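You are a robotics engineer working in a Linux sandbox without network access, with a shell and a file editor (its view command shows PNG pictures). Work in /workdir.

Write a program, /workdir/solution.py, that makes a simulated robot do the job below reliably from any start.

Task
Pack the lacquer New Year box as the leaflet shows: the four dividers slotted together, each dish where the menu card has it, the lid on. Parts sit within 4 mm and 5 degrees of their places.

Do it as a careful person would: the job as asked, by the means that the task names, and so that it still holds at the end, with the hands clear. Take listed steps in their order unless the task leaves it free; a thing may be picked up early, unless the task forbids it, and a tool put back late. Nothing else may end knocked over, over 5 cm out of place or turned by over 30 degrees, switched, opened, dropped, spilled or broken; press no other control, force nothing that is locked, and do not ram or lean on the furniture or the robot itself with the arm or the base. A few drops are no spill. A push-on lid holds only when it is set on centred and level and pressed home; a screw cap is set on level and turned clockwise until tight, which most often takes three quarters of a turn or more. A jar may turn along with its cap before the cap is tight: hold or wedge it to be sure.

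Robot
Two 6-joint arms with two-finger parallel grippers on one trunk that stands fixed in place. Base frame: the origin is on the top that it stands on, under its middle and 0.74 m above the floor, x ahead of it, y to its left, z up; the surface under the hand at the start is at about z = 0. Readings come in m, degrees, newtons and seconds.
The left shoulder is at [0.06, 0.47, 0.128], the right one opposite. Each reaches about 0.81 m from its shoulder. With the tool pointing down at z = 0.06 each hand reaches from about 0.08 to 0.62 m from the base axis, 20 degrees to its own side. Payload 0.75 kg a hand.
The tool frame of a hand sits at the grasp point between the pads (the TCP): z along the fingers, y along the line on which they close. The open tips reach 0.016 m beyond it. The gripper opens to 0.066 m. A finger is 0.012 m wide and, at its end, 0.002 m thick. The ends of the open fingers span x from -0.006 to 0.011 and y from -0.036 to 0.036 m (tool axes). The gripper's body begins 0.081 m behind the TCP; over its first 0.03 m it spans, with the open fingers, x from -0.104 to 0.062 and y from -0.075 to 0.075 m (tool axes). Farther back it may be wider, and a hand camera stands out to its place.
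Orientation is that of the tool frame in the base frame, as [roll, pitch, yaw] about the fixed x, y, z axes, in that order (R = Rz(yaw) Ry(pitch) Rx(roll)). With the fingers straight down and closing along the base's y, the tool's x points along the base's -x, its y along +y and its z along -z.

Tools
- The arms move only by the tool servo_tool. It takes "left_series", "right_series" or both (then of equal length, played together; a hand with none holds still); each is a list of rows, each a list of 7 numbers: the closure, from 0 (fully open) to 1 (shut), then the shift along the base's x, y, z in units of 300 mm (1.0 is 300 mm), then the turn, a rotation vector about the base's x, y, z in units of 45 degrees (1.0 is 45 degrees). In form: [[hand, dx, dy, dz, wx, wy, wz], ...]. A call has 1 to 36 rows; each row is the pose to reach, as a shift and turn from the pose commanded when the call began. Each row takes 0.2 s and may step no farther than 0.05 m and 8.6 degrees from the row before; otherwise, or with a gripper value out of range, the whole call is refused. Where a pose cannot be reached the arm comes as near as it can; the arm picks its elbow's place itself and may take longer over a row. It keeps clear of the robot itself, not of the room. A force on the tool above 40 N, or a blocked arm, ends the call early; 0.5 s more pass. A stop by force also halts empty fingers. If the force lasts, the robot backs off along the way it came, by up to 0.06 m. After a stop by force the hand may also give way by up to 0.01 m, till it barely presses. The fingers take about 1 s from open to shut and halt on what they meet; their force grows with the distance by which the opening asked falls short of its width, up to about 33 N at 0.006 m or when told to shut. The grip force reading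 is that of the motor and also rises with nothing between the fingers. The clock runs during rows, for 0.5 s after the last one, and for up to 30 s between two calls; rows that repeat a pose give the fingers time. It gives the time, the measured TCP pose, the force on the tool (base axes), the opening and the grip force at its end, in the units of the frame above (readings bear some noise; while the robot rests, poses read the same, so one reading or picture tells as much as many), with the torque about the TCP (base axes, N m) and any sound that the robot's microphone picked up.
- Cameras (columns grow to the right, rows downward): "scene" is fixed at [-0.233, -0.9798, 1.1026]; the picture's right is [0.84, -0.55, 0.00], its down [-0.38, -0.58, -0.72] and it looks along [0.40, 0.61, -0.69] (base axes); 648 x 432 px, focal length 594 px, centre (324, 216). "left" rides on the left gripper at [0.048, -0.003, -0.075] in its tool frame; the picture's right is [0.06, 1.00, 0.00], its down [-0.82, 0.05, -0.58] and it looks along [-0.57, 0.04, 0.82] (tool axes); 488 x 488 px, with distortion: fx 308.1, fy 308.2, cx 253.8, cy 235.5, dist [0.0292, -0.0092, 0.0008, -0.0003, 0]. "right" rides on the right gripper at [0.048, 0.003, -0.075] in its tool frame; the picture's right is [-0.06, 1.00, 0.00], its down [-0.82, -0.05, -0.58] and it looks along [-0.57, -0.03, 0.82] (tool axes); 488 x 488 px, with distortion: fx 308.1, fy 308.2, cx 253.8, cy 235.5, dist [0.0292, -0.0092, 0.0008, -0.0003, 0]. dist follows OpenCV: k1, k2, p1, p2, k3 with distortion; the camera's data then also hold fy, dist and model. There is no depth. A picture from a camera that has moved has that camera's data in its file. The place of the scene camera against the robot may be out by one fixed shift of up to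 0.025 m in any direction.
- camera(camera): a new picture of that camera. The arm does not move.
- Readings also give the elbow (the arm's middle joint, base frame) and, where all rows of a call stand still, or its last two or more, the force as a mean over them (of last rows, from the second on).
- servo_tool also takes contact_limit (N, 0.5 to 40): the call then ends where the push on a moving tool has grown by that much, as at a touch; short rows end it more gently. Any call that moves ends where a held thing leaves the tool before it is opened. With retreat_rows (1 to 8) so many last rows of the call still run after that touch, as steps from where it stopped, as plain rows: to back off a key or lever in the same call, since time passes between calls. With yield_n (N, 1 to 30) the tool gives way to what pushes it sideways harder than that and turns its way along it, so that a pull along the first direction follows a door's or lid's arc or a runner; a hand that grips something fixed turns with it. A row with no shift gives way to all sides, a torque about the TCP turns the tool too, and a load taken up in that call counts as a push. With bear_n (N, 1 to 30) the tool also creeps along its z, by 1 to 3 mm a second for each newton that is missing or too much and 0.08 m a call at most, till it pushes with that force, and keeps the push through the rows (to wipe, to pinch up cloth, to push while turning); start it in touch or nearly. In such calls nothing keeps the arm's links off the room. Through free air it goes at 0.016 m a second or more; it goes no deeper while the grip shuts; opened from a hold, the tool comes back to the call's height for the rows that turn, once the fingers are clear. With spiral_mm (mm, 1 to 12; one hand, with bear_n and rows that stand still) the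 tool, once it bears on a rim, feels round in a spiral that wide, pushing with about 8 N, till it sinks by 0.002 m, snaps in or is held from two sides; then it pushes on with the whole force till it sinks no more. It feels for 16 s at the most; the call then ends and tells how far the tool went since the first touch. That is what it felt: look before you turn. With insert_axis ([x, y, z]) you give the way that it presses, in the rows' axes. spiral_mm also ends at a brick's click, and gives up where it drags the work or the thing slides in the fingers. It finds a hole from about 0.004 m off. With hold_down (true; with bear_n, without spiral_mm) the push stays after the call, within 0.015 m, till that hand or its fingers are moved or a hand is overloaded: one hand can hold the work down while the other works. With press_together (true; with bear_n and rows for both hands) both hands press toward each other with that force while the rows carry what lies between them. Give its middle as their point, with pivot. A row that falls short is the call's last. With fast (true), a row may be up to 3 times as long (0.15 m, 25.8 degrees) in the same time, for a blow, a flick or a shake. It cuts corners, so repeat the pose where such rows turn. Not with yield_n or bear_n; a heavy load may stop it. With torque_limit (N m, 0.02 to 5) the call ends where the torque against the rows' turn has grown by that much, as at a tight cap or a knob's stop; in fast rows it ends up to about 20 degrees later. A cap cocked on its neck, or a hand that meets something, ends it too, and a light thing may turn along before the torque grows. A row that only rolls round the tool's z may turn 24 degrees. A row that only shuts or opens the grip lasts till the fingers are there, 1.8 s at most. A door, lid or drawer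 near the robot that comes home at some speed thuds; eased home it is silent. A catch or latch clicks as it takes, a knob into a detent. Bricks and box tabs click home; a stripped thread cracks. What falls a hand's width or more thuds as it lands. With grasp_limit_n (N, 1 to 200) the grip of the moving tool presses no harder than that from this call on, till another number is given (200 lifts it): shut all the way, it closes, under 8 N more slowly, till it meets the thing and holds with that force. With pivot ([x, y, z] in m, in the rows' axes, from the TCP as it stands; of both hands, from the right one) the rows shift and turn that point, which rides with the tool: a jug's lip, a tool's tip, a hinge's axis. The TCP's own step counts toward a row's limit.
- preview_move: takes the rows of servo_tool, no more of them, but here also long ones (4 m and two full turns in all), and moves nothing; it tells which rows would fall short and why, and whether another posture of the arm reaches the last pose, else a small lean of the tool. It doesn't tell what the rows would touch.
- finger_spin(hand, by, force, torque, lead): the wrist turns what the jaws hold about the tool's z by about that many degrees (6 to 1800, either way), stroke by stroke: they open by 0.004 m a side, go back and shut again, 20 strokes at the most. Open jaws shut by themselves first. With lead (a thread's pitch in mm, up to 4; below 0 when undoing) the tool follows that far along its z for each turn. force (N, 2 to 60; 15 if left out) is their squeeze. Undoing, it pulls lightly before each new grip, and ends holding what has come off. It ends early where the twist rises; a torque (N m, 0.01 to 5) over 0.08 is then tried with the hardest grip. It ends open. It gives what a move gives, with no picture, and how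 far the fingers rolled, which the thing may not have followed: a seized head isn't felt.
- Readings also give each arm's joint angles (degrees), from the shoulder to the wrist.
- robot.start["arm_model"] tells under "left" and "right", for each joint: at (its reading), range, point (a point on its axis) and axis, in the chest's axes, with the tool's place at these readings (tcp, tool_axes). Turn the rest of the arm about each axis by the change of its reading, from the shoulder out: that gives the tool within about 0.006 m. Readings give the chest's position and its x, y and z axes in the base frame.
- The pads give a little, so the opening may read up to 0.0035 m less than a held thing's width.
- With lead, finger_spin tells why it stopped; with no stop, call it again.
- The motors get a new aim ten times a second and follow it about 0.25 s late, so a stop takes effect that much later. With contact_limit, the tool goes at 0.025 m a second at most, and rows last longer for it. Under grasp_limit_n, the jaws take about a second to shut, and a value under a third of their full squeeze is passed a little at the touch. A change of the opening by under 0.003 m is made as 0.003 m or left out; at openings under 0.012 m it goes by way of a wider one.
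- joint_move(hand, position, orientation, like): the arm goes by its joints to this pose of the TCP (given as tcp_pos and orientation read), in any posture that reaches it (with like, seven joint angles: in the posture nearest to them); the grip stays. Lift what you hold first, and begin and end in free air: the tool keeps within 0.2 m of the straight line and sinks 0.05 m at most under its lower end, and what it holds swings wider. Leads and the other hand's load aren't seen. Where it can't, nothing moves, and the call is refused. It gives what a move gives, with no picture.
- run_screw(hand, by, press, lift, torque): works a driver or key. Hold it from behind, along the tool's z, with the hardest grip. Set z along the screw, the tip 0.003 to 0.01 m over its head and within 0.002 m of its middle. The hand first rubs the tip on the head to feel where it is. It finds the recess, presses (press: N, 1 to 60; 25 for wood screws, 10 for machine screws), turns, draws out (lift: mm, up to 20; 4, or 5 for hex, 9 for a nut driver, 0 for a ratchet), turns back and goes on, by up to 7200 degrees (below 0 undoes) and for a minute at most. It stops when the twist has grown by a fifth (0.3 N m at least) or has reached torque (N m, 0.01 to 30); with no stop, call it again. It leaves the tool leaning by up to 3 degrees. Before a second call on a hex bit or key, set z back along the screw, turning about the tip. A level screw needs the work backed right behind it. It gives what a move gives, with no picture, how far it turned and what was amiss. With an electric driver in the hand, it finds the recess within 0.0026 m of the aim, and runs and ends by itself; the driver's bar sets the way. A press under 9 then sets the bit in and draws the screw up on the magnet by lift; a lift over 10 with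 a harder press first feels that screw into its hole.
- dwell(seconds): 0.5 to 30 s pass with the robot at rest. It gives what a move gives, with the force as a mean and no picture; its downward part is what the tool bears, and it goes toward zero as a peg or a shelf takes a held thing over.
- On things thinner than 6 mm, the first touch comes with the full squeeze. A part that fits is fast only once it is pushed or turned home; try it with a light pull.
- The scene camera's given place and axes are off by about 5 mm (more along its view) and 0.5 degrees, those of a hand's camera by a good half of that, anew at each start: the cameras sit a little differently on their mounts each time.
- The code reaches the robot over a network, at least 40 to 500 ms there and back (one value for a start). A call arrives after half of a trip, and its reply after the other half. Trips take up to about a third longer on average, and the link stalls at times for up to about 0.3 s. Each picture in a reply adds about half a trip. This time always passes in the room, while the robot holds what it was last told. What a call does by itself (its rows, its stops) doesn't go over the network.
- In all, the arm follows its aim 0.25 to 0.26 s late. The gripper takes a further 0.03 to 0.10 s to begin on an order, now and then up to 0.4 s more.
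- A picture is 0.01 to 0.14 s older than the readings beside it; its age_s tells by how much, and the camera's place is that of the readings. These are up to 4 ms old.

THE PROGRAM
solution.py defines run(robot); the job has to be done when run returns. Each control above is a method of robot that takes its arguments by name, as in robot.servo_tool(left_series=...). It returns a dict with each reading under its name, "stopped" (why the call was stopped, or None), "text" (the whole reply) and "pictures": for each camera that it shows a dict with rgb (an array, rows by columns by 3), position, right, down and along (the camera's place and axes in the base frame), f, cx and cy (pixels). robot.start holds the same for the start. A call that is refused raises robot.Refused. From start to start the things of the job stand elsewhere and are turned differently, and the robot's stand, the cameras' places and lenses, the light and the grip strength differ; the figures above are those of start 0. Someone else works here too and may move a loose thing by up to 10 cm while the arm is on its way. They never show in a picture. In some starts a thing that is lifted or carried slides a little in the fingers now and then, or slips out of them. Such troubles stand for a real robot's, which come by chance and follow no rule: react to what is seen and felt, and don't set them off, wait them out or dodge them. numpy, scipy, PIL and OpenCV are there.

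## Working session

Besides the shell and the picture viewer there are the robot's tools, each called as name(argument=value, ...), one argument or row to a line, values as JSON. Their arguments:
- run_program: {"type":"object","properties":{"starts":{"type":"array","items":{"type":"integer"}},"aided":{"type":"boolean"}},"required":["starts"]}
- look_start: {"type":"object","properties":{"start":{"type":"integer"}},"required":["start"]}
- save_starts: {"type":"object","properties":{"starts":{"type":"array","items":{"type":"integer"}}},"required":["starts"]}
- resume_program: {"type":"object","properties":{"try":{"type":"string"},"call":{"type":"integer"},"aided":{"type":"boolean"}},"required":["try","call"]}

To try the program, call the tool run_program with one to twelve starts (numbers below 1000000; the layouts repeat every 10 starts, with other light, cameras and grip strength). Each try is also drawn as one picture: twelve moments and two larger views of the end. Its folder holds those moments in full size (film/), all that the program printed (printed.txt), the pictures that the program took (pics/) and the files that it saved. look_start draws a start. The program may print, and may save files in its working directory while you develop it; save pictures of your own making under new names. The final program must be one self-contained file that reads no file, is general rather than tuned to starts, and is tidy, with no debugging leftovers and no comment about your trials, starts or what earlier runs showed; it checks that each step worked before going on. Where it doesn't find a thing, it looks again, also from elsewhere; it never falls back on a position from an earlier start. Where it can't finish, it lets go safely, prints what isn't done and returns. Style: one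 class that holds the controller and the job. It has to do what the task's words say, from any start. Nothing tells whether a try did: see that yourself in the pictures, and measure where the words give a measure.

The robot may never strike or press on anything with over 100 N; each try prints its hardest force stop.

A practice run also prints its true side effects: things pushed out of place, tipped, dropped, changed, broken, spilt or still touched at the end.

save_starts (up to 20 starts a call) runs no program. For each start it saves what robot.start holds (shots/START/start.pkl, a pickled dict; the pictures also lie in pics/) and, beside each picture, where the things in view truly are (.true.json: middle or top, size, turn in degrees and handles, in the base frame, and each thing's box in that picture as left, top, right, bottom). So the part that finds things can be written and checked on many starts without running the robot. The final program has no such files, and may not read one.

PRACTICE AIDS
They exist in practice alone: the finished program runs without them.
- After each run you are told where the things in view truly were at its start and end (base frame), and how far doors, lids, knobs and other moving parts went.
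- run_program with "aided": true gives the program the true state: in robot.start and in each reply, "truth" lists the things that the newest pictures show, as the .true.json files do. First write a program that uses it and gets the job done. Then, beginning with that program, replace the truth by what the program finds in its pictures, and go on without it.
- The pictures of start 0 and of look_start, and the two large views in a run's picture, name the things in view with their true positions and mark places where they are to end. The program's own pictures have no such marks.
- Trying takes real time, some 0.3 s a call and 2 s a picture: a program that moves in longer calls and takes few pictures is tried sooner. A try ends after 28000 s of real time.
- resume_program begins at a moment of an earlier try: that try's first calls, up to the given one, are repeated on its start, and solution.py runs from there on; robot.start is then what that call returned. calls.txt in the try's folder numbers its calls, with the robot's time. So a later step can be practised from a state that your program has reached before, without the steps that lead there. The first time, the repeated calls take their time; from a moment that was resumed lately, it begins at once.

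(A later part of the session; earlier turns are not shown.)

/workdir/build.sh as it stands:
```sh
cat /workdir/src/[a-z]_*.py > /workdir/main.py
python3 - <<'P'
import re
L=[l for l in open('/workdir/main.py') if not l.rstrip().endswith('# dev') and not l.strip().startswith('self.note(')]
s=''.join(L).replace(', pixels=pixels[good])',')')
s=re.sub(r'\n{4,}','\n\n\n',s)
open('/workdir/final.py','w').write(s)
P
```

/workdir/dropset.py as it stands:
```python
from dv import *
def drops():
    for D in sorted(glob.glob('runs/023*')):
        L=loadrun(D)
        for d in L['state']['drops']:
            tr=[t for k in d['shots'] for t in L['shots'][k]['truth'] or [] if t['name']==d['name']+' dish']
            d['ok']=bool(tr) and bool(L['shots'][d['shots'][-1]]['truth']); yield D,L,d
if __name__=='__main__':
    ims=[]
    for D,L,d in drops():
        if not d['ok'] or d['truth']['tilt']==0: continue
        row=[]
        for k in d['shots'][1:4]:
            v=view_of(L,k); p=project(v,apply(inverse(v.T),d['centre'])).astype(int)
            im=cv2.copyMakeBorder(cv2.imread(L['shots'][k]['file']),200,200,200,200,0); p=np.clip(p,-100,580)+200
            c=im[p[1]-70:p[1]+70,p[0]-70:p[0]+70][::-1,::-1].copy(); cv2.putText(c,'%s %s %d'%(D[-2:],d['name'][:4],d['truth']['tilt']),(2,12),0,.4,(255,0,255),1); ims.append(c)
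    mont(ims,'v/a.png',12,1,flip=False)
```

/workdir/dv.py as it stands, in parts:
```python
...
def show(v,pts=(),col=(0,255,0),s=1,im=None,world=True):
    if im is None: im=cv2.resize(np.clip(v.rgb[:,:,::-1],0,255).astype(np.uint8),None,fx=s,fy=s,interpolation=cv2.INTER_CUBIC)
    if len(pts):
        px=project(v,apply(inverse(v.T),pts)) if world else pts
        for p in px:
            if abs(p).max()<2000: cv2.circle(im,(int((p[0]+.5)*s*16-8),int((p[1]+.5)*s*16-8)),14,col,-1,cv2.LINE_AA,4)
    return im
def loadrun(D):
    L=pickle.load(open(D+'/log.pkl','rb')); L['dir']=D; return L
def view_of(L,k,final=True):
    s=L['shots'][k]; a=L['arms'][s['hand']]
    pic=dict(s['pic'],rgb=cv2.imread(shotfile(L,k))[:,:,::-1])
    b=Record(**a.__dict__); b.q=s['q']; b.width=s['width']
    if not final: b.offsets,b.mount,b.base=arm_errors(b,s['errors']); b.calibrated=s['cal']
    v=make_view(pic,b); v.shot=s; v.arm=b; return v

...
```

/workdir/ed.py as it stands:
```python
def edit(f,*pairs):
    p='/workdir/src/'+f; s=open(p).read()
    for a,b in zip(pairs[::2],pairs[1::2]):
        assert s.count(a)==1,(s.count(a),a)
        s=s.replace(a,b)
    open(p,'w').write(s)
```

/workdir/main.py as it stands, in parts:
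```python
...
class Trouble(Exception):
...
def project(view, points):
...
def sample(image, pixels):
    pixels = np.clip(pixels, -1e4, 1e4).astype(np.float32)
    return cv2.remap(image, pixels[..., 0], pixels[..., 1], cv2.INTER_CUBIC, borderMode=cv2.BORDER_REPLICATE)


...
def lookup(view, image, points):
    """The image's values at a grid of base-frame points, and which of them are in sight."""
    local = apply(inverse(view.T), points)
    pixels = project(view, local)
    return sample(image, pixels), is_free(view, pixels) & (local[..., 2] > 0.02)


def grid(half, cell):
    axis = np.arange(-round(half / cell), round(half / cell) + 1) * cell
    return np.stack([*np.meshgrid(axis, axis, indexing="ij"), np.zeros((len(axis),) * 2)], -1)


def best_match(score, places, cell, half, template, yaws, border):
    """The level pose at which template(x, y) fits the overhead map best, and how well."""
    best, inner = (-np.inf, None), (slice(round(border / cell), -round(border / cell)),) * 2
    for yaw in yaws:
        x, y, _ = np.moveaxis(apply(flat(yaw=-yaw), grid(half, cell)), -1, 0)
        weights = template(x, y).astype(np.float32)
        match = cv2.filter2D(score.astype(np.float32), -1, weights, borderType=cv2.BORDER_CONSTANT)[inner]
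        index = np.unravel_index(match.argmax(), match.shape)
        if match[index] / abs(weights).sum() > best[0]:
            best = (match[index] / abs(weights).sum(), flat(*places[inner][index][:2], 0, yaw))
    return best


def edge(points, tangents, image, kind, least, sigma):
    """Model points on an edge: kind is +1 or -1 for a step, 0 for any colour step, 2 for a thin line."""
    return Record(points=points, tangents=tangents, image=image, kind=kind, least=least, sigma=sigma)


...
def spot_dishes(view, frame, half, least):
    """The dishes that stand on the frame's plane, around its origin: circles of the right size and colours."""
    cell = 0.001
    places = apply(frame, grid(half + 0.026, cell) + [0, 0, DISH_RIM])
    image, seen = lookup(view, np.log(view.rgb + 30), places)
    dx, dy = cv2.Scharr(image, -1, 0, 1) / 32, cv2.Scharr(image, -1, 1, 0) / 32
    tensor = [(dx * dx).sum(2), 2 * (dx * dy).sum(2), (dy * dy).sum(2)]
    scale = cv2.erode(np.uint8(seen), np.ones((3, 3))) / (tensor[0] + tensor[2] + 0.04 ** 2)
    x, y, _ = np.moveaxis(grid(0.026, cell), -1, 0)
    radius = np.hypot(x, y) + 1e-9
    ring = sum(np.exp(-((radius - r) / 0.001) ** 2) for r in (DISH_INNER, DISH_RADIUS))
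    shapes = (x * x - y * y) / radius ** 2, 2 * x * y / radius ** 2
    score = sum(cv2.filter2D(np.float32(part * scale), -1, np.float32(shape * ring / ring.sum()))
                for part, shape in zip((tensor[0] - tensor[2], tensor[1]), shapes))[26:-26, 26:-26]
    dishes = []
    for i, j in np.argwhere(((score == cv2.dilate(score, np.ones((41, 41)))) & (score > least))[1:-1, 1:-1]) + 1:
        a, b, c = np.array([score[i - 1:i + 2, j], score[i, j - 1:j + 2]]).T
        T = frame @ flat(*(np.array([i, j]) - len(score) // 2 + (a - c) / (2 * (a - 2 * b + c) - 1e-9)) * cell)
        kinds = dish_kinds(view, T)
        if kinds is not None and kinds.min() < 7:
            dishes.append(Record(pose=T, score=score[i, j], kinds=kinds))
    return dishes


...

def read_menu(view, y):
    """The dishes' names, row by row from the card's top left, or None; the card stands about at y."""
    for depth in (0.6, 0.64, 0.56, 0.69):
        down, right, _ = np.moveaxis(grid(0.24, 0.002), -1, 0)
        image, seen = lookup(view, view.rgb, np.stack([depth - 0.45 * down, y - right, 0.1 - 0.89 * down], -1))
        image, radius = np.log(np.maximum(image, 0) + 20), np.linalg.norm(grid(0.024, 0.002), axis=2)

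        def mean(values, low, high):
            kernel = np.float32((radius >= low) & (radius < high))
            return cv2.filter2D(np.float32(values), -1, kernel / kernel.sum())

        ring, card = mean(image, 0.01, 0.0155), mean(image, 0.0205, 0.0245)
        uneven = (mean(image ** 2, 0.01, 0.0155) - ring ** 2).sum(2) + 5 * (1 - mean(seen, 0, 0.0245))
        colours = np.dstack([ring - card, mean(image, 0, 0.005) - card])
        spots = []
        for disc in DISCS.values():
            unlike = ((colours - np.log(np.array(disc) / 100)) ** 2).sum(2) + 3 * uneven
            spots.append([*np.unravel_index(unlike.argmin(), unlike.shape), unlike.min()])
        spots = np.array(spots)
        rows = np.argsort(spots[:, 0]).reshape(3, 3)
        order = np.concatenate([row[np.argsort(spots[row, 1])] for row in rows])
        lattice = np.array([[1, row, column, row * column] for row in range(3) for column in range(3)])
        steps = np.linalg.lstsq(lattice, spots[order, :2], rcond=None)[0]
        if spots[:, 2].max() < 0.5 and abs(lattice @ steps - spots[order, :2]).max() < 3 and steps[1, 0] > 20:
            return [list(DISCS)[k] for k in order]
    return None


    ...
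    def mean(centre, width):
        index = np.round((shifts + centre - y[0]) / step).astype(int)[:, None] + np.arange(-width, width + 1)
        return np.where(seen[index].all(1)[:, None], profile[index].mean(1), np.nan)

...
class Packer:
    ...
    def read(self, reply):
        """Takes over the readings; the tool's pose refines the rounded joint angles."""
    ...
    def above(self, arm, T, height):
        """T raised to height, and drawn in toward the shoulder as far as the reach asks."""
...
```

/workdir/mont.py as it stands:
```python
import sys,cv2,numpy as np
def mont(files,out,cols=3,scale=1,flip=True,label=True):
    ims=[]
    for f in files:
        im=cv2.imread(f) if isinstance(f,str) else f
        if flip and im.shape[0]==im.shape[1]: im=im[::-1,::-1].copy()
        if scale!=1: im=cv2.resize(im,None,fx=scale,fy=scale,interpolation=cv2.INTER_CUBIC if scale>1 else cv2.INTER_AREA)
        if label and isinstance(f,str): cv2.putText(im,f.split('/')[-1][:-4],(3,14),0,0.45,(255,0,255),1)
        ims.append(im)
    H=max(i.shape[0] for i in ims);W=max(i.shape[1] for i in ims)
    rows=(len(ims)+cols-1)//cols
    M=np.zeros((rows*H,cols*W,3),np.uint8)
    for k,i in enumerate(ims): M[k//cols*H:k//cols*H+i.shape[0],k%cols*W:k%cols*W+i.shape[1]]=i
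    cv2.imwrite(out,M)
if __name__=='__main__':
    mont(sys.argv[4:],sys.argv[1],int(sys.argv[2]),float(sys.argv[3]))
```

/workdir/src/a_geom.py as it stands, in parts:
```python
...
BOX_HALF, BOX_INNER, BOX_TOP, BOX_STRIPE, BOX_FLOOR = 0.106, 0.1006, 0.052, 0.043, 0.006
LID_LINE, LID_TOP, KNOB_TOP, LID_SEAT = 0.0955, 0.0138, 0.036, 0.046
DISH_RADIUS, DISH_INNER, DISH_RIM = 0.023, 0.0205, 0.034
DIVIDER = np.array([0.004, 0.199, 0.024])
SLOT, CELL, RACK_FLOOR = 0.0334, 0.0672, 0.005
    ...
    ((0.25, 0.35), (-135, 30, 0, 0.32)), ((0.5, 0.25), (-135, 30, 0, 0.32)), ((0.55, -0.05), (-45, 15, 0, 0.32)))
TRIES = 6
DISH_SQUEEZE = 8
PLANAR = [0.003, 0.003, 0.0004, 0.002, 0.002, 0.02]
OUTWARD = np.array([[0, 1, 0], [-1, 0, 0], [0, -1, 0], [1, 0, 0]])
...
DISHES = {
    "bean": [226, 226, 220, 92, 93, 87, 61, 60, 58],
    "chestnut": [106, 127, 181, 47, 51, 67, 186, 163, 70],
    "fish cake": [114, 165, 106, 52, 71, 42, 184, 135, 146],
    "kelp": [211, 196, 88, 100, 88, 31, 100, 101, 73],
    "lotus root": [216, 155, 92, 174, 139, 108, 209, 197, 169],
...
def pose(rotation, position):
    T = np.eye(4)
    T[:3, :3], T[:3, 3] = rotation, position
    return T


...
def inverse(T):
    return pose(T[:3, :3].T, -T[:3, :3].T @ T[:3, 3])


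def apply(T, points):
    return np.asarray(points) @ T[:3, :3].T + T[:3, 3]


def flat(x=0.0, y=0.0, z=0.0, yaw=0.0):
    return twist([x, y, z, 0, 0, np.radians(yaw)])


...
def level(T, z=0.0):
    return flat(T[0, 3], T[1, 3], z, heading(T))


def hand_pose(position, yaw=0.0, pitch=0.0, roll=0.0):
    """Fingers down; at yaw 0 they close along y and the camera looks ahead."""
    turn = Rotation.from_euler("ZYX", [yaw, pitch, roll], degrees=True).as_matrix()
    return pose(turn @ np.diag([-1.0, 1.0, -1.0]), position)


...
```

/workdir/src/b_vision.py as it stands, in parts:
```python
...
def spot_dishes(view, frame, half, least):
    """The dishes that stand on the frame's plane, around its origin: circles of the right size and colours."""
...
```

View /workdir/v/a.png

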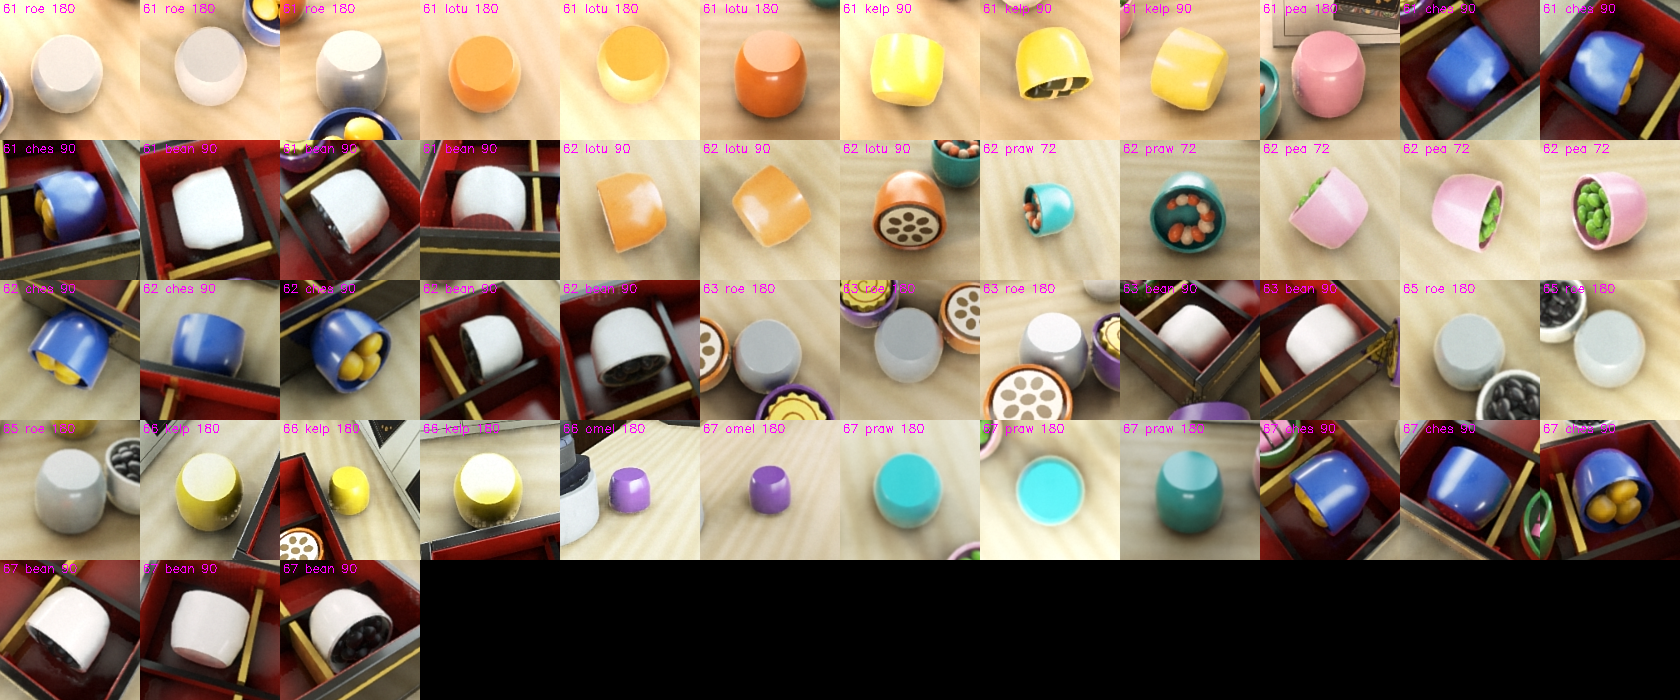

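```bash
cd /workdir; cat > tip.py <<'P'
from dv import *
DISH_FOOT=0.017; DISH_MIDDLE=0.0185
PROFILE=np.array([(0.017,0),(0.023,0.018),(0.023,0.034),(0.0205,0.034)])
def edge_field(image, least):
    dx, dy = (np.atleast_3d(cv2.Scharr(image, -1, *order)) / 32 for order in ((0, 1), (1, 0)))
    field = np.dstack([(dx * dx - dy * dy).sum(2), 2 * (dx * dy).sum(2)])
    return np.float32(field / ((dx * dx + dy * dy).sum(2, keepdims=True) + least ** 2))
def facing(axis, position=(0,0,0)):
    axis=axis/np.linalg.norm(axis)
    side = np.cross([1e-6, 2e-6, 1], axis); side/=np.linalg.norm(side)
    return pose(np.column_stack([np.cross(side, axis), side, axis]), position)
ANG=np.linspace(0,2*np.pi,36,endpoint=False)
RINGS=np.array([np.column_stack([r*np.cos(ANG),r*np.sin(ANG),0*ANG+h-DISH_MIDDLE]) for r,h in PROFILE])
def dish_sketch(axis, distance):
    rings = apply(facing(axis), RINGS)
    rings = np.int32((rings[..., 1::-1] * distance / (distance + rings[..., 2:]) / 0.001 + 33) * 16)
    sketch = np.zeros((67, 67), np.uint8)
    cv2.fillConvexPoly(sketch, cv2.convexHull(rings.reshape(-1, 2)), 120, cv2.LINE_AA, 4)
    if abs(axis[2])>0.2:
        cv2.fillConvexPoly(sketch, rings[0 if axis[2] > 0 else 3], 240, cv2.LINE_AA, 4)
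    field = edge_field(cv2.GaussianBlur(np.float32(sketch), (0, 0), 0.7), 30)
    return field / np.linalg.norm(field, axis=2).sum()
def match_dish(views, places, axes):
    centre = places.mean(0)
    half = np.linalg.norm(places - centre, axis=1).max() + 0.002
    total, cover = np.zeros((len(axes), len(places)),np.float32), np.full(len(places), 0.5)
    for view in views:
        frame, distance = facing(centre - view.T[:3, 3], centre), np.linalg.norm(centre - view.T[:3, 3])
        image, seen = lookup(view, np.log(view.rgb + 30), apply(frame, grid(round(half,3) + 0.033, 0.001)))
        if seen.mean() > 0.3:
            field = edge_field(image, 0.04) * cv2.erode(np.uint8(seen), np.ones((3, 3)))[..., None]
            local = apply(inverse(frame), places)
            pixels = (local[:, 1::-1] * distance / (distance + local[:, 2:]) / 0.001 + len(field) // 2 - 33)[None]
            cover += sample(cv2.blur(np.float32(seen), (51, 51)), pixels + 33)[0]
            for k, axis in enumerate(axes @ frame[:3, :3]):
                total[k] += sample(cv2.matchTemplate(field, dish_sketch(axis, distance), cv2.TM_CCORR), pixels)[0]
    axis, place = np.unravel_index((total / cover).argmax(), total.shape)
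    return (total[axis, place] / cover[place], places[place], axes[axis])
def directions(count):
    k = np.arange(count) + 0.5
    z = 1 - 2 * k / count
    return np.column_stack([np.sqrt(1 - z * z) * np.cos(2.4 * k), np.sqrt(1 - z * z) * np.sin(2.4 * k), z])
def block(centre, half, heights, cell):
    return np.concatenate([(grid(half, cell) + [centre[0], centre[1], z]).reshape(-1, 3) for z in heights])
def fit_dish(views, near):
    score, place, axis = match_dish(views, block(near, 0.014, np.arange(max(near[2]-0.014,0.016),near[2]+0.014,0.002), 0.002), directions(150))
    fine=directions(2500)
    return match_dish(views, block(place, 0.003, place[2]+np.arange(-0.003,0.0031,0.0005), 0.0005), fine[fine@axis>0.965])
def overlay(v,place,axis,n=70):
    im=show(v,apply(facing(axis,place),RINGS[[0,2]].reshape(-1,3)[::2]))
    p=project(v,apply(inverse(v.T),place)).astype(int); im=cv2.copyMakeBorder(im,200,200,200,200,0); p=np.clip(p,-100,580)+200
    return im[p[1]-n:p[1]+n,p[0]-n:p[0]+n][::-1,::-1].copy()
if __name__=='__main__':
    from dropset import drops
    ims=[]
    for D,L,d in drops():
        if not d['ok']: continue
        V=[view_of(L,k) for k in d['shots'][1:]]; t=time.time()
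        sc,p,a=fit_dish(V,d['centre'])
        print(D[-2:],d['name'],len(V),'tilt',d['truth']['tilt'],'-> %.0f score %.2f'%(np.degrees(np.arccos(a[2])),sc),(p-d['centre'])*1e3,'%.1fs'%(time.time()-t))
        ims+=[overlay(v,p,a) for v in V[:2]]
    mont(ims,'v/a.png',12,1,flip=False)
P
python3 tip.py
```

```text
61 roe 4 tilt 180 -> 178 score 0.52 [-3.  -1.   2.5] 1.1s
61 lotus root 4 tilt 180 -> 178 score 0.54 [-4.5 -1.5  2.5] 1.1s
61 kelp 4 tilt 90 -> 90 score 0.56 [-2.5  0.   2. ] 1.1s
61 prawn 1 tilt 0 -> 5 score 0.42 [-10.   -2.5   6.5] 0.3s
61 pea 1 tilt 180 -> 173 score 0.38 [-11.   2.   8.] 0.3s
61 chestnut 4 tilt 90 -> 89 score 0.68 [0.  1.  2.5] 1.1s
61 bean 4 tilt 90 -> 91 score 0.73 [-0.5 -1.  -0.5] 1.2s
62 lotus root 4 tilt 90 -> 89 score 0.63 [-1.  -0.5  1. ] 1.1s
62 prawn 2 tilt 72 -> 71 score 0.58 [-1.   0.   2.5] 0.6s
62 pea 3 tilt 72 -> 72 score 0.56 [-0.5  0.   2.5] 0.9s
62 chestnut 4 tilt 90 -> 89 score 0.63 [1. 1. 0.] 1.2s
62 bean 2 tilt 90 -> 92 score 0.59 [0.5 0.  2.5] 0.6s
63 roe 4 tilt 180 -> 178 score 0.55 [-3.5 -2.   2. ] 1.3s
63 lotus root 4 tilt 0 -> 176 score 0.72 [-2.5 -2.5 -1.5] 1.2s
63 chestnut 4 tilt 0 -> 3 score 0.71 [ 0.5 -1.  -0.5] 1.3s
63 bean 2 tilt 90 -> 129 score 0.49 [ 2. -8.  0.] 0.6s
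65 roe 4 tilt 180 -> 177 score 0.57 [-1.5 -0.5  1.5] 1.2s
66 kelp 3 tilt 180 -> 178 score 0.60 [0. 0. 0.] 0.9s
66 omelette 1 tilt 180 -> 93 score 0.45 [ 4.  -7.5  2. ] 0.3s
67 omelette 1 tilt 180 -> 169 score 0.43 [  3.5 -12.    8. ] 0.3s
67 prawn 4 tilt 180 -> 178 score 0.68 [-1.   0.   1.5] 1.2s
67 chestnut 4 tilt 90 -> 92 score 0.75 [0.5 1.  0. ] 1.3s
67 bean 4 tilt 90 -> 89 score 0.70 [ 0.   0.5 -0.5] 1.3s
```

View /workdir/v/a.png

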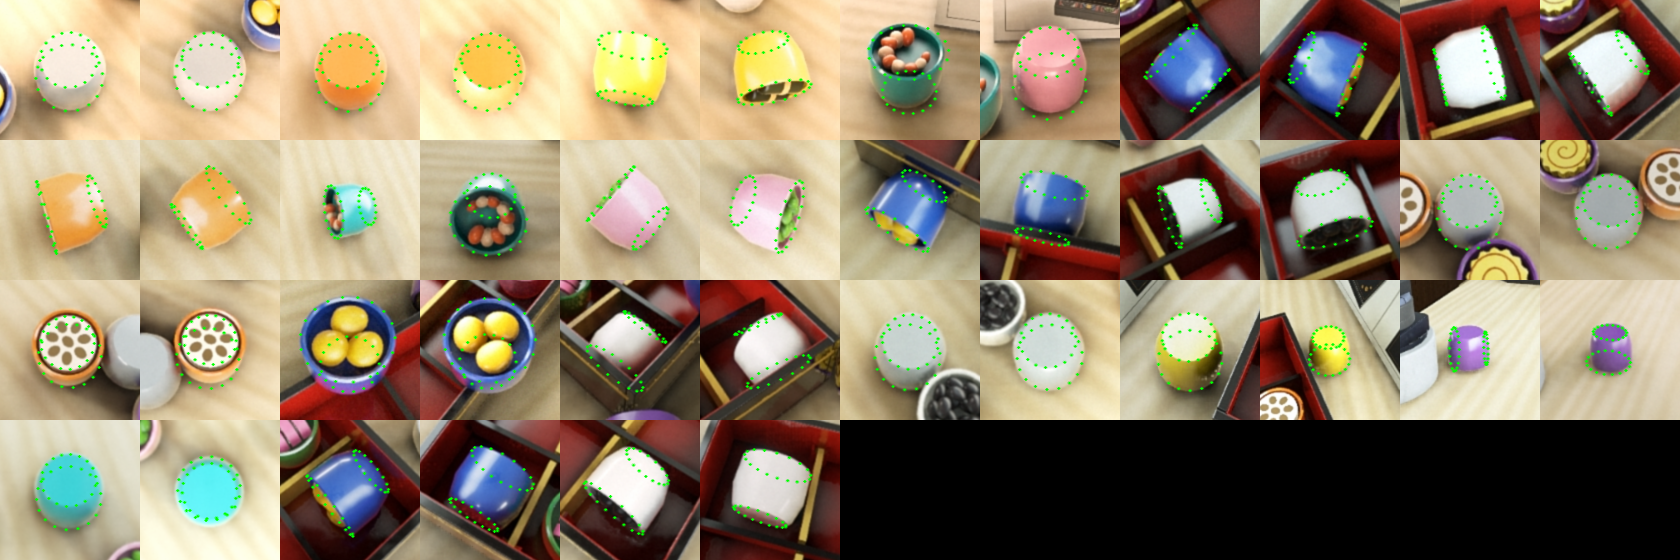

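```bash
cd /workdir; cp -r src src_023; python3 - <<'P'
from ed import edit
edit('a_geom.py',
"DISH_RADIUS, DISH_INNER, DISH_RIM = 0.023, 0.0205, 0.034\n",
"""DISH_RADIUS, DISH_INNER, DISH_RIM, DISH_MIDDLE = 0.023, 0.0205, 0.034, 0.0185
# A dish's rings about its middle: the foot, the end of the taper, the rim's outer and inner edge.
DISH_RINGS = np.array([[(radius * np.cos(a), radius * np.sin(a), z - DISH_MIDDLE) for a in np.radians(range(0, 360, 10))]
                       for radius, z in ((0.017, 0), (0.023, 0.018), (0.023, DISH_RIM), (DISH_INNER, DISH_RIM))])
""",
'''def hand_pose(position''',
'''def facing(axis, position=(0, 0, 0)):
    """A frame with its z along axis and its y level."""
    axis = axis / np.linalg.norm(axis)
    side = np.cross([1e-6, 2e-6, 1], axis)
    side /= np.linalg.norm(side)
    return pose(np.column_stack([np.cross(side, axis), side, axis]), position)


def directions(count):
    """Unit vectors spread evenly over the sphere."""
    k = np.arange(count) + 0.5
    z = 1 - 2 * k / count
    return np.column_stack([np.sqrt(1 - z * z) * np.cos(2.4 * k), np.sqrt(1 - z * z) * np.sin(2.4 * k), z])


def extent(T, points):
    """Half the side of the square about T on which each point lies, seen from above."""
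    return abs(apply(inverse(T), points)[..., :2]).max(-1)


def hand_pose(position''')
edit('b_vision.py',
'''def best_match(''',
'''def block(centre, half, heights, cell):
    return np.concatenate([(grid(half, cell) + [centre[0], centre[1], z]).reshape(-1, 3) for z in heights])


def edge_field(image, least):
    """Per pixel, an edge's direction as a vector of the doubled angle, and its clarity from 0 to 1."""
    dx, dy = (np.atleast_3d(cv2.Scharr(image, -1, *order)) / 32 for order in ((0, 1), (1, 0)))
    field = np.dstack([part.sum(2) for part in (dx * dx - dy * dy, 2 * dx * dy, dx * dx + dy * dy)])
    return np.float32(field / (field[..., 2:] + least ** 2))


def best_match(''',
'''    dx, dy = cv2.Scharr(image, -1, 0, 1) / 32, cv2.Scharr(image, -1, 1, 0) / 32
    tensor = [(dx * dx).sum(2), 2 * (dx * dy).sum(2), (dy * dy).sum(2)]
    scale = cv2.erode(np.uint8(seen), np.ones((3, 3))) / (tensor[0] + tensor[2] + 0.04 ** 2)
''','''    field = edge_field(image, 0.04) * cv2.erode(np.uint8(seen), np.ones((3, 3)))[..., None]
''',
'''    score = sum(cv2.filter2D(np.float32(part * scale), -1, np.float32(shape * ring / ring.sum()))
                for part, shape in zip((tensor[0] - tensor[2], tensor[1]), shapes))[26:-26, 26:-26]
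''','''    score = cv2.matchTemplate(field[..., :2].copy(), np.float32(np.dstack(shapes * ring / ring.sum())), cv2.TM_CCORR)
''',
'''def read_menu(''',
'''def dish_sketch(axis, distance):
    """The edges that a dish shows from that distance along z, and its smooth outside where there should be none."""
    rings = apply(facing(axis), DISH_RINGS)
    rings = np.int32((rings[..., 1::-1] * distance / (distance + rings[..., 2:]) / 0.001 + 33) * 16)
    sketch = cv2.fillConvexPoly(np.zeros((67, 67), np.uint8), cv2.convexHull(np.vstack(rings)), 120, cv2.LINE_AA, 4)
    if abs(axis[2]) > 0.2:
        cv2.fillConvexPoly(sketch, rings[0 if axis[2] > 0 else 3], 240, cv2.LINE_AA, 4)
    field = edge_field(cv2.GaussianBlur(np.float32(sketch), (0, 0), 0.7), 30)
    field /= field[..., 2].sum()
    field[..., 2] = cv2.erode(np.uint8((sketch == 120) | (sketch == 240) & (axis[2] > 0)), np.ones((7, 7))) * -PLAIN
    return field


def match_dish(views, box, places, axes):
    """Among these middles and axes, the pose at which a dish's sketch fits the views best, and how well."""
    centre = places.mean(0)
    half = round(np.linalg.norm(places - centre, axis=1).max(), 3) + 0.035
    total, cover = np.zeros((len(axes), len(places))), np.full(len(places), 0.5)
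    for view in views:
        eye = view.T[:3, 3]
        frame, distance = facing(centre - eye, centre), np.linalg.norm(centre - eye)
        points = apply(frame, grid(half, 0.001))
        image, seen = lookup(view, np.log(view.rgb + 30), points)
        at_rim = points + (eye - points) * np.maximum((BOX_TOP - points[..., 2:]) / (eye[2] - points[..., 2:]), 0)
        inside = extent(box, centre) < BOX_HALF
        seen &= (points[..., 2] > BOX_TOP) | ((extent(box, at_rim) < (BOX_INNER if inside else BOX_HALF)) == inside)
        if seen.mean() > 0.2:
            field = edge_field(image, 0.04) * cv2.erode(np.uint8(seen), np.ones((3, 3)))[..., None]
            local = apply(inverse(frame), places)
            pixels = (local[:, 1::-1] * distance / (distance + local[:, 2:]) / 0.001 + len(field) // 2)[None]
            cover += sample(cv2.blur(np.float32(seen), (51, 51)), pixels)[0]
            for scores, axis in zip(total, axes @ frame[:3, :3]):
                scores += sample(cv2.matchTemplate(field, dish_sketch(axis, distance), cv2.TM_CCORR), pixels - 33)[0]
    axis, place = np.unravel_index((total / cover).argmax(), total.shape)
    return Record(pose=facing(axes[axis], places[place]), score=total[axis, place] / cover[place])


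def read_menu(''')
edit('a_geom.py',"TRIES = 6\n","TRIES = 6\nPLAIN = 0.0005\n")
P
sh build.sh
cat > tip.py <<'P'
from dv import *
import main
def fit_dish(views, box, near):
    f = match_dish(views, box, block(near, 0.014, np.arange(max(near[2]-0.014,0.016),near[2]+0.014,0.002), 0.002), directions(150)); place,axis=f.pose[:3,3],f.pose[:3,2]
    fine=directions(2500)
    return match_dish(views, box, block(place, 0.003, place[2]+np.arange(-0.003,0.0031,0.0005), 0.0005), fine[fine@axis>0.965])
def overlay(v,T,n=70):
    im=show(v,apply(T,DISH_RINGS[[0,2]].reshape(-1,3)[::2]))
    p=project(v,apply(inverse(v.T),T[:3,3])).astype(int); im=cv2.copyMakeBorder(im,200,200,200,200,0); p=np.clip(p,-100,580)+200
    return im[p[1]-n:p[1]+n,p[0]-n:p[0]+n][::-1,::-1].copy()
tilt=lambda T:np.degrees(np.arccos(np.clip(T[2,2],-1,1)))
if __name__=='__main__':
    from dropset import drops
    for D,L,d in drops():
        if not d['ok'] or len(d['shots'])<3: continue
        V=[view_of(L,k) for k in d['shots'][1:]]; o=''
        for main.PLAIN in (0,.0003,.0006):
            f=fit_dish(V,d['box'],d['centre']); o+=' | %3.0f %.2f %.0f'%(tilt(f.pose),f.score,np.linalg.norm(f.pose[:3,3]-d['centre'])*1e3)
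        print(D[-2:],d['name'][:5],len(V),'tilt %3d'%d['truth']['tilt'],o)
P
python3 tip.py
```

```text
61 roe 4 tilt 180  | 178 0.52 4 | 178 0.48 4 | 178 0.44 4
61 lotus 4 tilt 180  | 178 0.54 5 | 178 0.50 5 | 178 0.46 5
61 kelp 4 tilt  90  |  90 0.56 3 |   9 0.37 5 |  16 0.37 6
61 chest 4 tilt  90  |  89 0.68 1 |  11 0.56 7 |  14 0.56 8
61 bean 4 tilt  90  |  91 0.76 1 |  91 0.71 1 |  91 0.66 1
62 lotus 4 tilt  90  |  89 0.63 2 |  89 0.52 2 |  13 0.38 8
62 prawn 2 tilt  72  |  71 0.58 3 |  71 0.55 3 |  37 0.48 7
62 pea 3 tilt  72  |  72 0.56 3 |  72 0.52 3 |  72 0.48 3
62 chest 4 tilt  90  |  89 0.60 2 |  26 0.54 6 |  26 0.53 6
62 bean 2 tilt  90  |  92 0.59 3 |  92 0.54 3 |  18 0.47 7
63 roe 4 tilt 180  | 178 0.55 5 | 178 0.50 5 | 178 0.45 5
63 lotus 4 tilt   0  | 176 0.72 4 |   2 0.72 5 |   4 0.72 5
63 chest 4 tilt   0  |   2 0.71 2 |   3 0.70 1 |   3 0.68 1
63 bean 2 tilt  90  | 162 0.52 7 |  16 0.53 7 |  16 0.52 7
65 roe 4 tilt 180  | 177 0.57 2 | 177 0.54 2 | 177 0.51 2
66 kelp 3 tilt 180  | 178 0.60 0 | 178 0.50 0 | 176 0.40 1
67 prawn 4 tilt 180  | 178 0.68 2 | 178 0.64 2 | 178 0.59 2
67 chest 4 tilt  90  |  89 0.74 1 |  17 0.57 7 |  17 0.57 7
67 bean 4 tilt  90  |  89 0.69 1 |  89 0.66 1 |  89 0.64 1
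```

```bash
cd /workdir; python3 - <<'P'
from ed import edit
edit('a_geom.py',"PLAIN = 0.0005\n","")
edit('b_vision.py',
'''    """Per pixel, an edge's direction as a vector of the doubled angle, and its clarity from 0 to 1."""
    dx, dy = (np.atleast_3d(cv2.Scharr(image, -1, *order)) / 32 for order in ((0, 1), (1, 0)))
    field = np.dstack([part.sum(2) for part in (dx * dx - dy * dy, 2 * dx * dy, dx * dx + dy * dy)])
    return np.float32(field / (field[..., 2:] + least ** 2))
''','''    """Per pixel, an edge's direction as a vector of the doubled angle; it is nearly 1 long for a clear edge."""
    dx, dy = (np.atleast_3d(cv2.Scharr(image, -1, *order)) / 32 for order in ((0, 1), (1, 0)))
    field = np.dstack([(dx * dx - dy * dy).sum(2), 2 * (dx * dy).sum(2)])
    return np.float32(field / ((dx * dx + dy * dy).sum(2, keepdims=True) + least ** 2))
''',"field[..., :2].copy()","field",
"along z, and its smooth outside where there should be none.","along z, one millimetre to the pixel.",
'''    field /= field[..., 2].sum()
    field[..., 2] = cv2.erode(np.uint8((sketch == 120) | (sketch == 240) & (axis[2] > 0)), np.ones((7, 7))) * -PLAIN
    return field
''','''    return field / np.linalg.norm(field, axis=2).sum()
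''')
P
sh build.sh
cat > tip2.py <<'P'
from tip import *
from dropset import drops
from multiprocessing import Pool
def job(a):
    D,i=a; L=loadrun(D); d=L['state']['drops'][i]; V=[view_of(L,k) for k in d['shots'][1:]]; t=time.time()
    o=''; kind=list(DISHES).index(d['name']); z=d['centre'][2]; floor=0.006 if extent(d['box'],d['centre'])<.1 else 0
    for v in V:
        F=[f for f in spot_dishes(v,flat(*d['centre'][:2],floor),0.02,0.5)]
        o+=' '.join('%.2f/%.1f/%.1f'%(f.score,f.kinds[kind],f.kinds.min()) for f in F)+';'
    known=[apply(T,[0,0,DISH_MIDDLE]) for T in d['others'].values()]+[apply(L['state']['G'],x['centre']) for x in L['shots'][d['shots'][1]]['truth'] if 'dish' in x['name'] and x['name']!=d['name']+' dish']
    R=[]
    for c in grid(0.08,0.08).reshape(-1,3)+d['centre']+[.02,.013,0]:
        P=block(c,0.04,np.arange(0.019,0.07 if extent(d['box'],c)<.15 else .026,0.003),0.0025)
        P=P[np.linalg.norm(P[:,None]-known,axis=2).min(1)>.034]
        f=match_dish(V,d['box'],P,directions(70)); R.append((f.score,np.linalg.norm(f.pose[:3,3]-d['centre'])*1e3))
    R.sort(reverse=True)
    return '%s %s %d tilt %3d | %s | %s %.0fs'%(D[-2:],d['name'][:5],len(V),d['truth']['tilt'],' '.join('%.2f@%.0f'%r for r in R[:4]),o,time.time()-t)
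if __name__=='__main__':
    cv2.setNumThreads(1)
    J=[(D,[x is d for x in L['state']['drops']].index(True)) for D,L,d in drops() if d['ok'] and len(d['shots'])>2]
    for r in Pool(8).imap(job,J): print(r)
P
OMP_NUM_THREADS=1 python3 tip2.py
```

```text
61 roe 4 tilt 180 | 0.37@3 0.23@143 0.18@100 0.15@109 | ;0.54/8.1/4.1;;0.57/8.1/4.1; 30s
61 lotus 4 tilt 180 | 0.41@146 0.39@4 0.36@138 0.20@152 | 0.62/7.0/6.0;0.50/6.7/6.0;;0.57/6.2/5.4; 30s
61 kelp 4 tilt  90 | 0.37@3 0.28@68 0.20@127 0.18@91 | ;;;; 29s
61 chest 4 tilt  90 | 0.52@4 0.46@70 0.46@123 0.42@45 | ;;0.69/9.6/6.7;; 31s
61 bean 4 tilt  90 | 0.54@7 0.46@134 0.39@21 0.38@61 | 0.67/5.3/5.3;0.62/6.2/5.1;0.67/4.7/4.7;0.62/5.3/5.3; 31s
62 lotus 4 tilt  90 | 0.52@3 0.21@151 0.19@107 0.17@23 | ;;0.54/3.3/3.3;0.50/4.8/4.7; 30s
62 prawn 2 tilt  72 | 0.57@3 0.26@21 0.20@146 0.15@42 | 0.55/4.4/4.4;0.87/3.1/3.1; 16s
62 pea 3 tilt  72 | 0.35@2 0.29@138 0.28@140 0.26@113 | ;;; 22s
62 chest 4 tilt  90 | 0.42@6 0.39@98 0.39@101 0.37@102 | 0.66/10.2/6.0;;;; 30s
62 bean 2 tilt  90 | 0.46@5 0.45@96 0.41@112 0.41@89 | 0.55/5.3/5.3;0.61/5.8/5.5; 16s
63 roe 4 tilt 180 | 0.43@7 0.21@148 0.18@57 0.15@104 | 0.54/9.3/4.3;0.60/9.2/4.0;;0.60/9.3/4.6; 29s
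63 lotus 4 tilt   0 | 0.69@3 0.21@21 0.18@47 0.17@51 | 0.87/1.5/1.5;0.85/0.7/0.7;0.81/1.2/1.2;0.88/1.2/1.2; 30s
63 chest 4 tilt   0 | 0.53@4 0.45@101 0.45@107 0.38@87 | 0.53/10.6/6.4;;;0.56/10.2/6.3; 30s
63 bean 2 tilt  90 | 0.50@10 0.47@99 0.43@107 0.39@99 | 0.56/7.3/4.5;0.66/5.8/4.9; 16s
65 roe 4 tilt 180 | 0.46@3 0.35@130 0.34@55 0.20@158 | ;0.63/9.2/4.0;;0.64/9.2/4.1; 30s
66 kelp 3 tilt 180 | 0.46@1 0.43@128 0.42@26 0.35@133 | ;;0.52/4.4/3.4; 24s
67 prawn 4 tilt 180 | 0.55@4 0.41@159 0.24@116 0.19@102 | ;;;; 25s
67 chest 4 tilt  90 | 0.61@1 0.43@92 0.38@68 0.27@129 | ;;;; 19s
67 bean 4 tilt  90 | 0.49@2 0.45@88 0.45@121 0.36@82 | 0.62/5.6/5.2;0.67/4.9/4.9;;0.58/6.2/4.6; 20s
```

```bash
cd /workdir; python3 - <<'P'
from ed import edit
edit('b_vision.py',
'''def match_dish(views, box, places, axes):
    """Among these middles and axes, the pose at which a dish's sketch fits the views best, and how well."""
''','''def glaze(image, name):
    """How like this dish's outside each pixel of a logarithmic image is, from 0 to 1, in any light."""
    colour = np.log(np.array(DISHES[name][:3]) + 30)
    hue, hues = colour - colour.mean(), image - image.mean(2, keepdims=True)
    nearest = np.clip(hues @ hue / (hue @ hue), 0.6, 2.5)[..., None] * hue
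    unlike = np.linalg.norm(hues - nearest, axis=2) / (0.07 + 0.3 * np.linalg.norm(nearest, axis=2))
    shade = np.maximum(colour.mean() - image.mean(2) - 0.5, 0) / 0.3
    return np.float32(np.exp(-unlike ** 2 - shade ** 2))


def match_dish(views, name, box, places, axes):
    """Among these middles and axes, the pose at which a dish's sketch and glaze fit the views best, and how well."""
''',
'''            for scores, axis in zip(total''','''            total += 0.35 * sample(cv2.blur(glaze(image, name) * seen, (27, 27)), pixels)
            for scores, axis in zip(total''')
P
sh build.sh; sed -i 's/def fit_dish(views, box, near)/def fit_dish(views, name, box, near)/; s/match_dish(views, box,/match_dish(views, name, box,/' tip.py
python3 - <<'P'
s=open('/workdir/tip2.py').read()
s=s.replace("f=match_dish(V,d['box'],P,directions(70)); R.append((f.score,np.linalg.norm(f.pose[:3,3]-d['centre'])*1e3))","f=match_dish(V,d['name'],d['box'],P,directions(70)); R.append((f.score,np.linalg.norm(f.pose[:3,3]-d['centre'])*1e3,f))")
s=s.replace("    R.sort(reverse=True)\n","    R.sort(key=lambda r:-r[0]); R=[(a,b,g.score,tilt(g.pose)) for a,b,f in R[:3] for g in [fit_dish(V,d['name'],d['box'],f.pose[:3,3])]]; o=''\n").replace("'%.2f@%.0f'%r","'%.2f@%.0f>%.2f(%.0f) '%r")
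open('/workdir/tip2.py','w').write(s)
P
OMP_NUM_THREADS=1 python3 tip2.py; nproc
```

```text
61 roe 4 tilt 180 | 0.67@3>0.82(178)  0.42@146>0.47(137)  0.39@100>0.38(112)  |  45s
61 lotus 4 tilt 180 | 0.67@10>0.83(178)  0.62@143>0.63(99)  0.57@138>0.60(77)  |  44s
61 kelp 4 tilt  90 | 0.66@3>0.85(90)  0.41@24>0.68(39)  0.40@113>0.42(108)  |  45s
61 chest 4 tilt  90 | 0.80@4>0.93(89)  0.46@70>0.52(66)  0.46@123>0.52(58)  |  46s
61 bean 4 tilt  90 | 0.77@1>0.99(91)  0.54@134>0.53(102)  0.41@43>0.62(36)  |  47s
62 lotus 4 tilt  90 | 0.77@3>0.89(89)  0.45@23>0.68(113)  0.39@151>0.57(128)  |  44s
62 prawn 2 tilt  72 | 0.70@3>0.74(71)  0.30@21>0.61(129)  0.20@146>0.28(91)  |  24s
62 pea 3 tilt  72 | 0.58@2>0.76(72)  0.49@140>0.57(135)  0.40@133>0.47(137)  |  34s
62 chest 4 tilt  90 | 0.68@6>0.86(89)  0.39@98>0.26(66)  0.39@101>0.16(173)  |  43s
62 bean 2 tilt  90 | 0.66@5>0.78(92)  0.53@120>0.61(123)  0.50@53>0.57(129)  |  23s
63 roe 4 tilt 180 | 0.63@7>0.75(178)  0.43@77>0.43(90)  0.42@148>0.49(29)  |  44s
63 lotus 4 tilt   0 | 0.84@3>0.86(177)  0.42@21>0.86(6)  0.41@47>0.45(108)  |  47s
63 chest 4 tilt   0 | 0.58@4>0.79(2)  0.45@101>0.49(163)  0.45@107>0.42(116)  |  47s
63 bean 2 tilt  90 | 0.74@10>0.78(162)  0.48@99>0.55(2)  0.43@107>0.46(9)  |  24s
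65 roe 4 tilt 180 | 0.67@3>0.78(177)  0.49@55>0.58(50)  0.47@108>0.50(21)  |  46s
66 kelp 3 tilt 180 | 0.64@3>0.75(178)  0.48@128>0.54(110)  0.42@26>0.65(168)  |  37s
67 prawn 4 tilt 180 | 0.85@4>0.98(177)  0.41@159>0.51(38)  0.32@20>0.84(22)  |  38s
67 chest 4 tilt  90 | 0.85@1>0.96(89)  0.43@92>0.46(56)  0.38@68>0.40(54)  |  31s
67 bean 4 tilt  90 | 0.76@2>0.96(89)  0.45@120>0.58(63)  0.45@88>0.45(50)  |  30s
2
```

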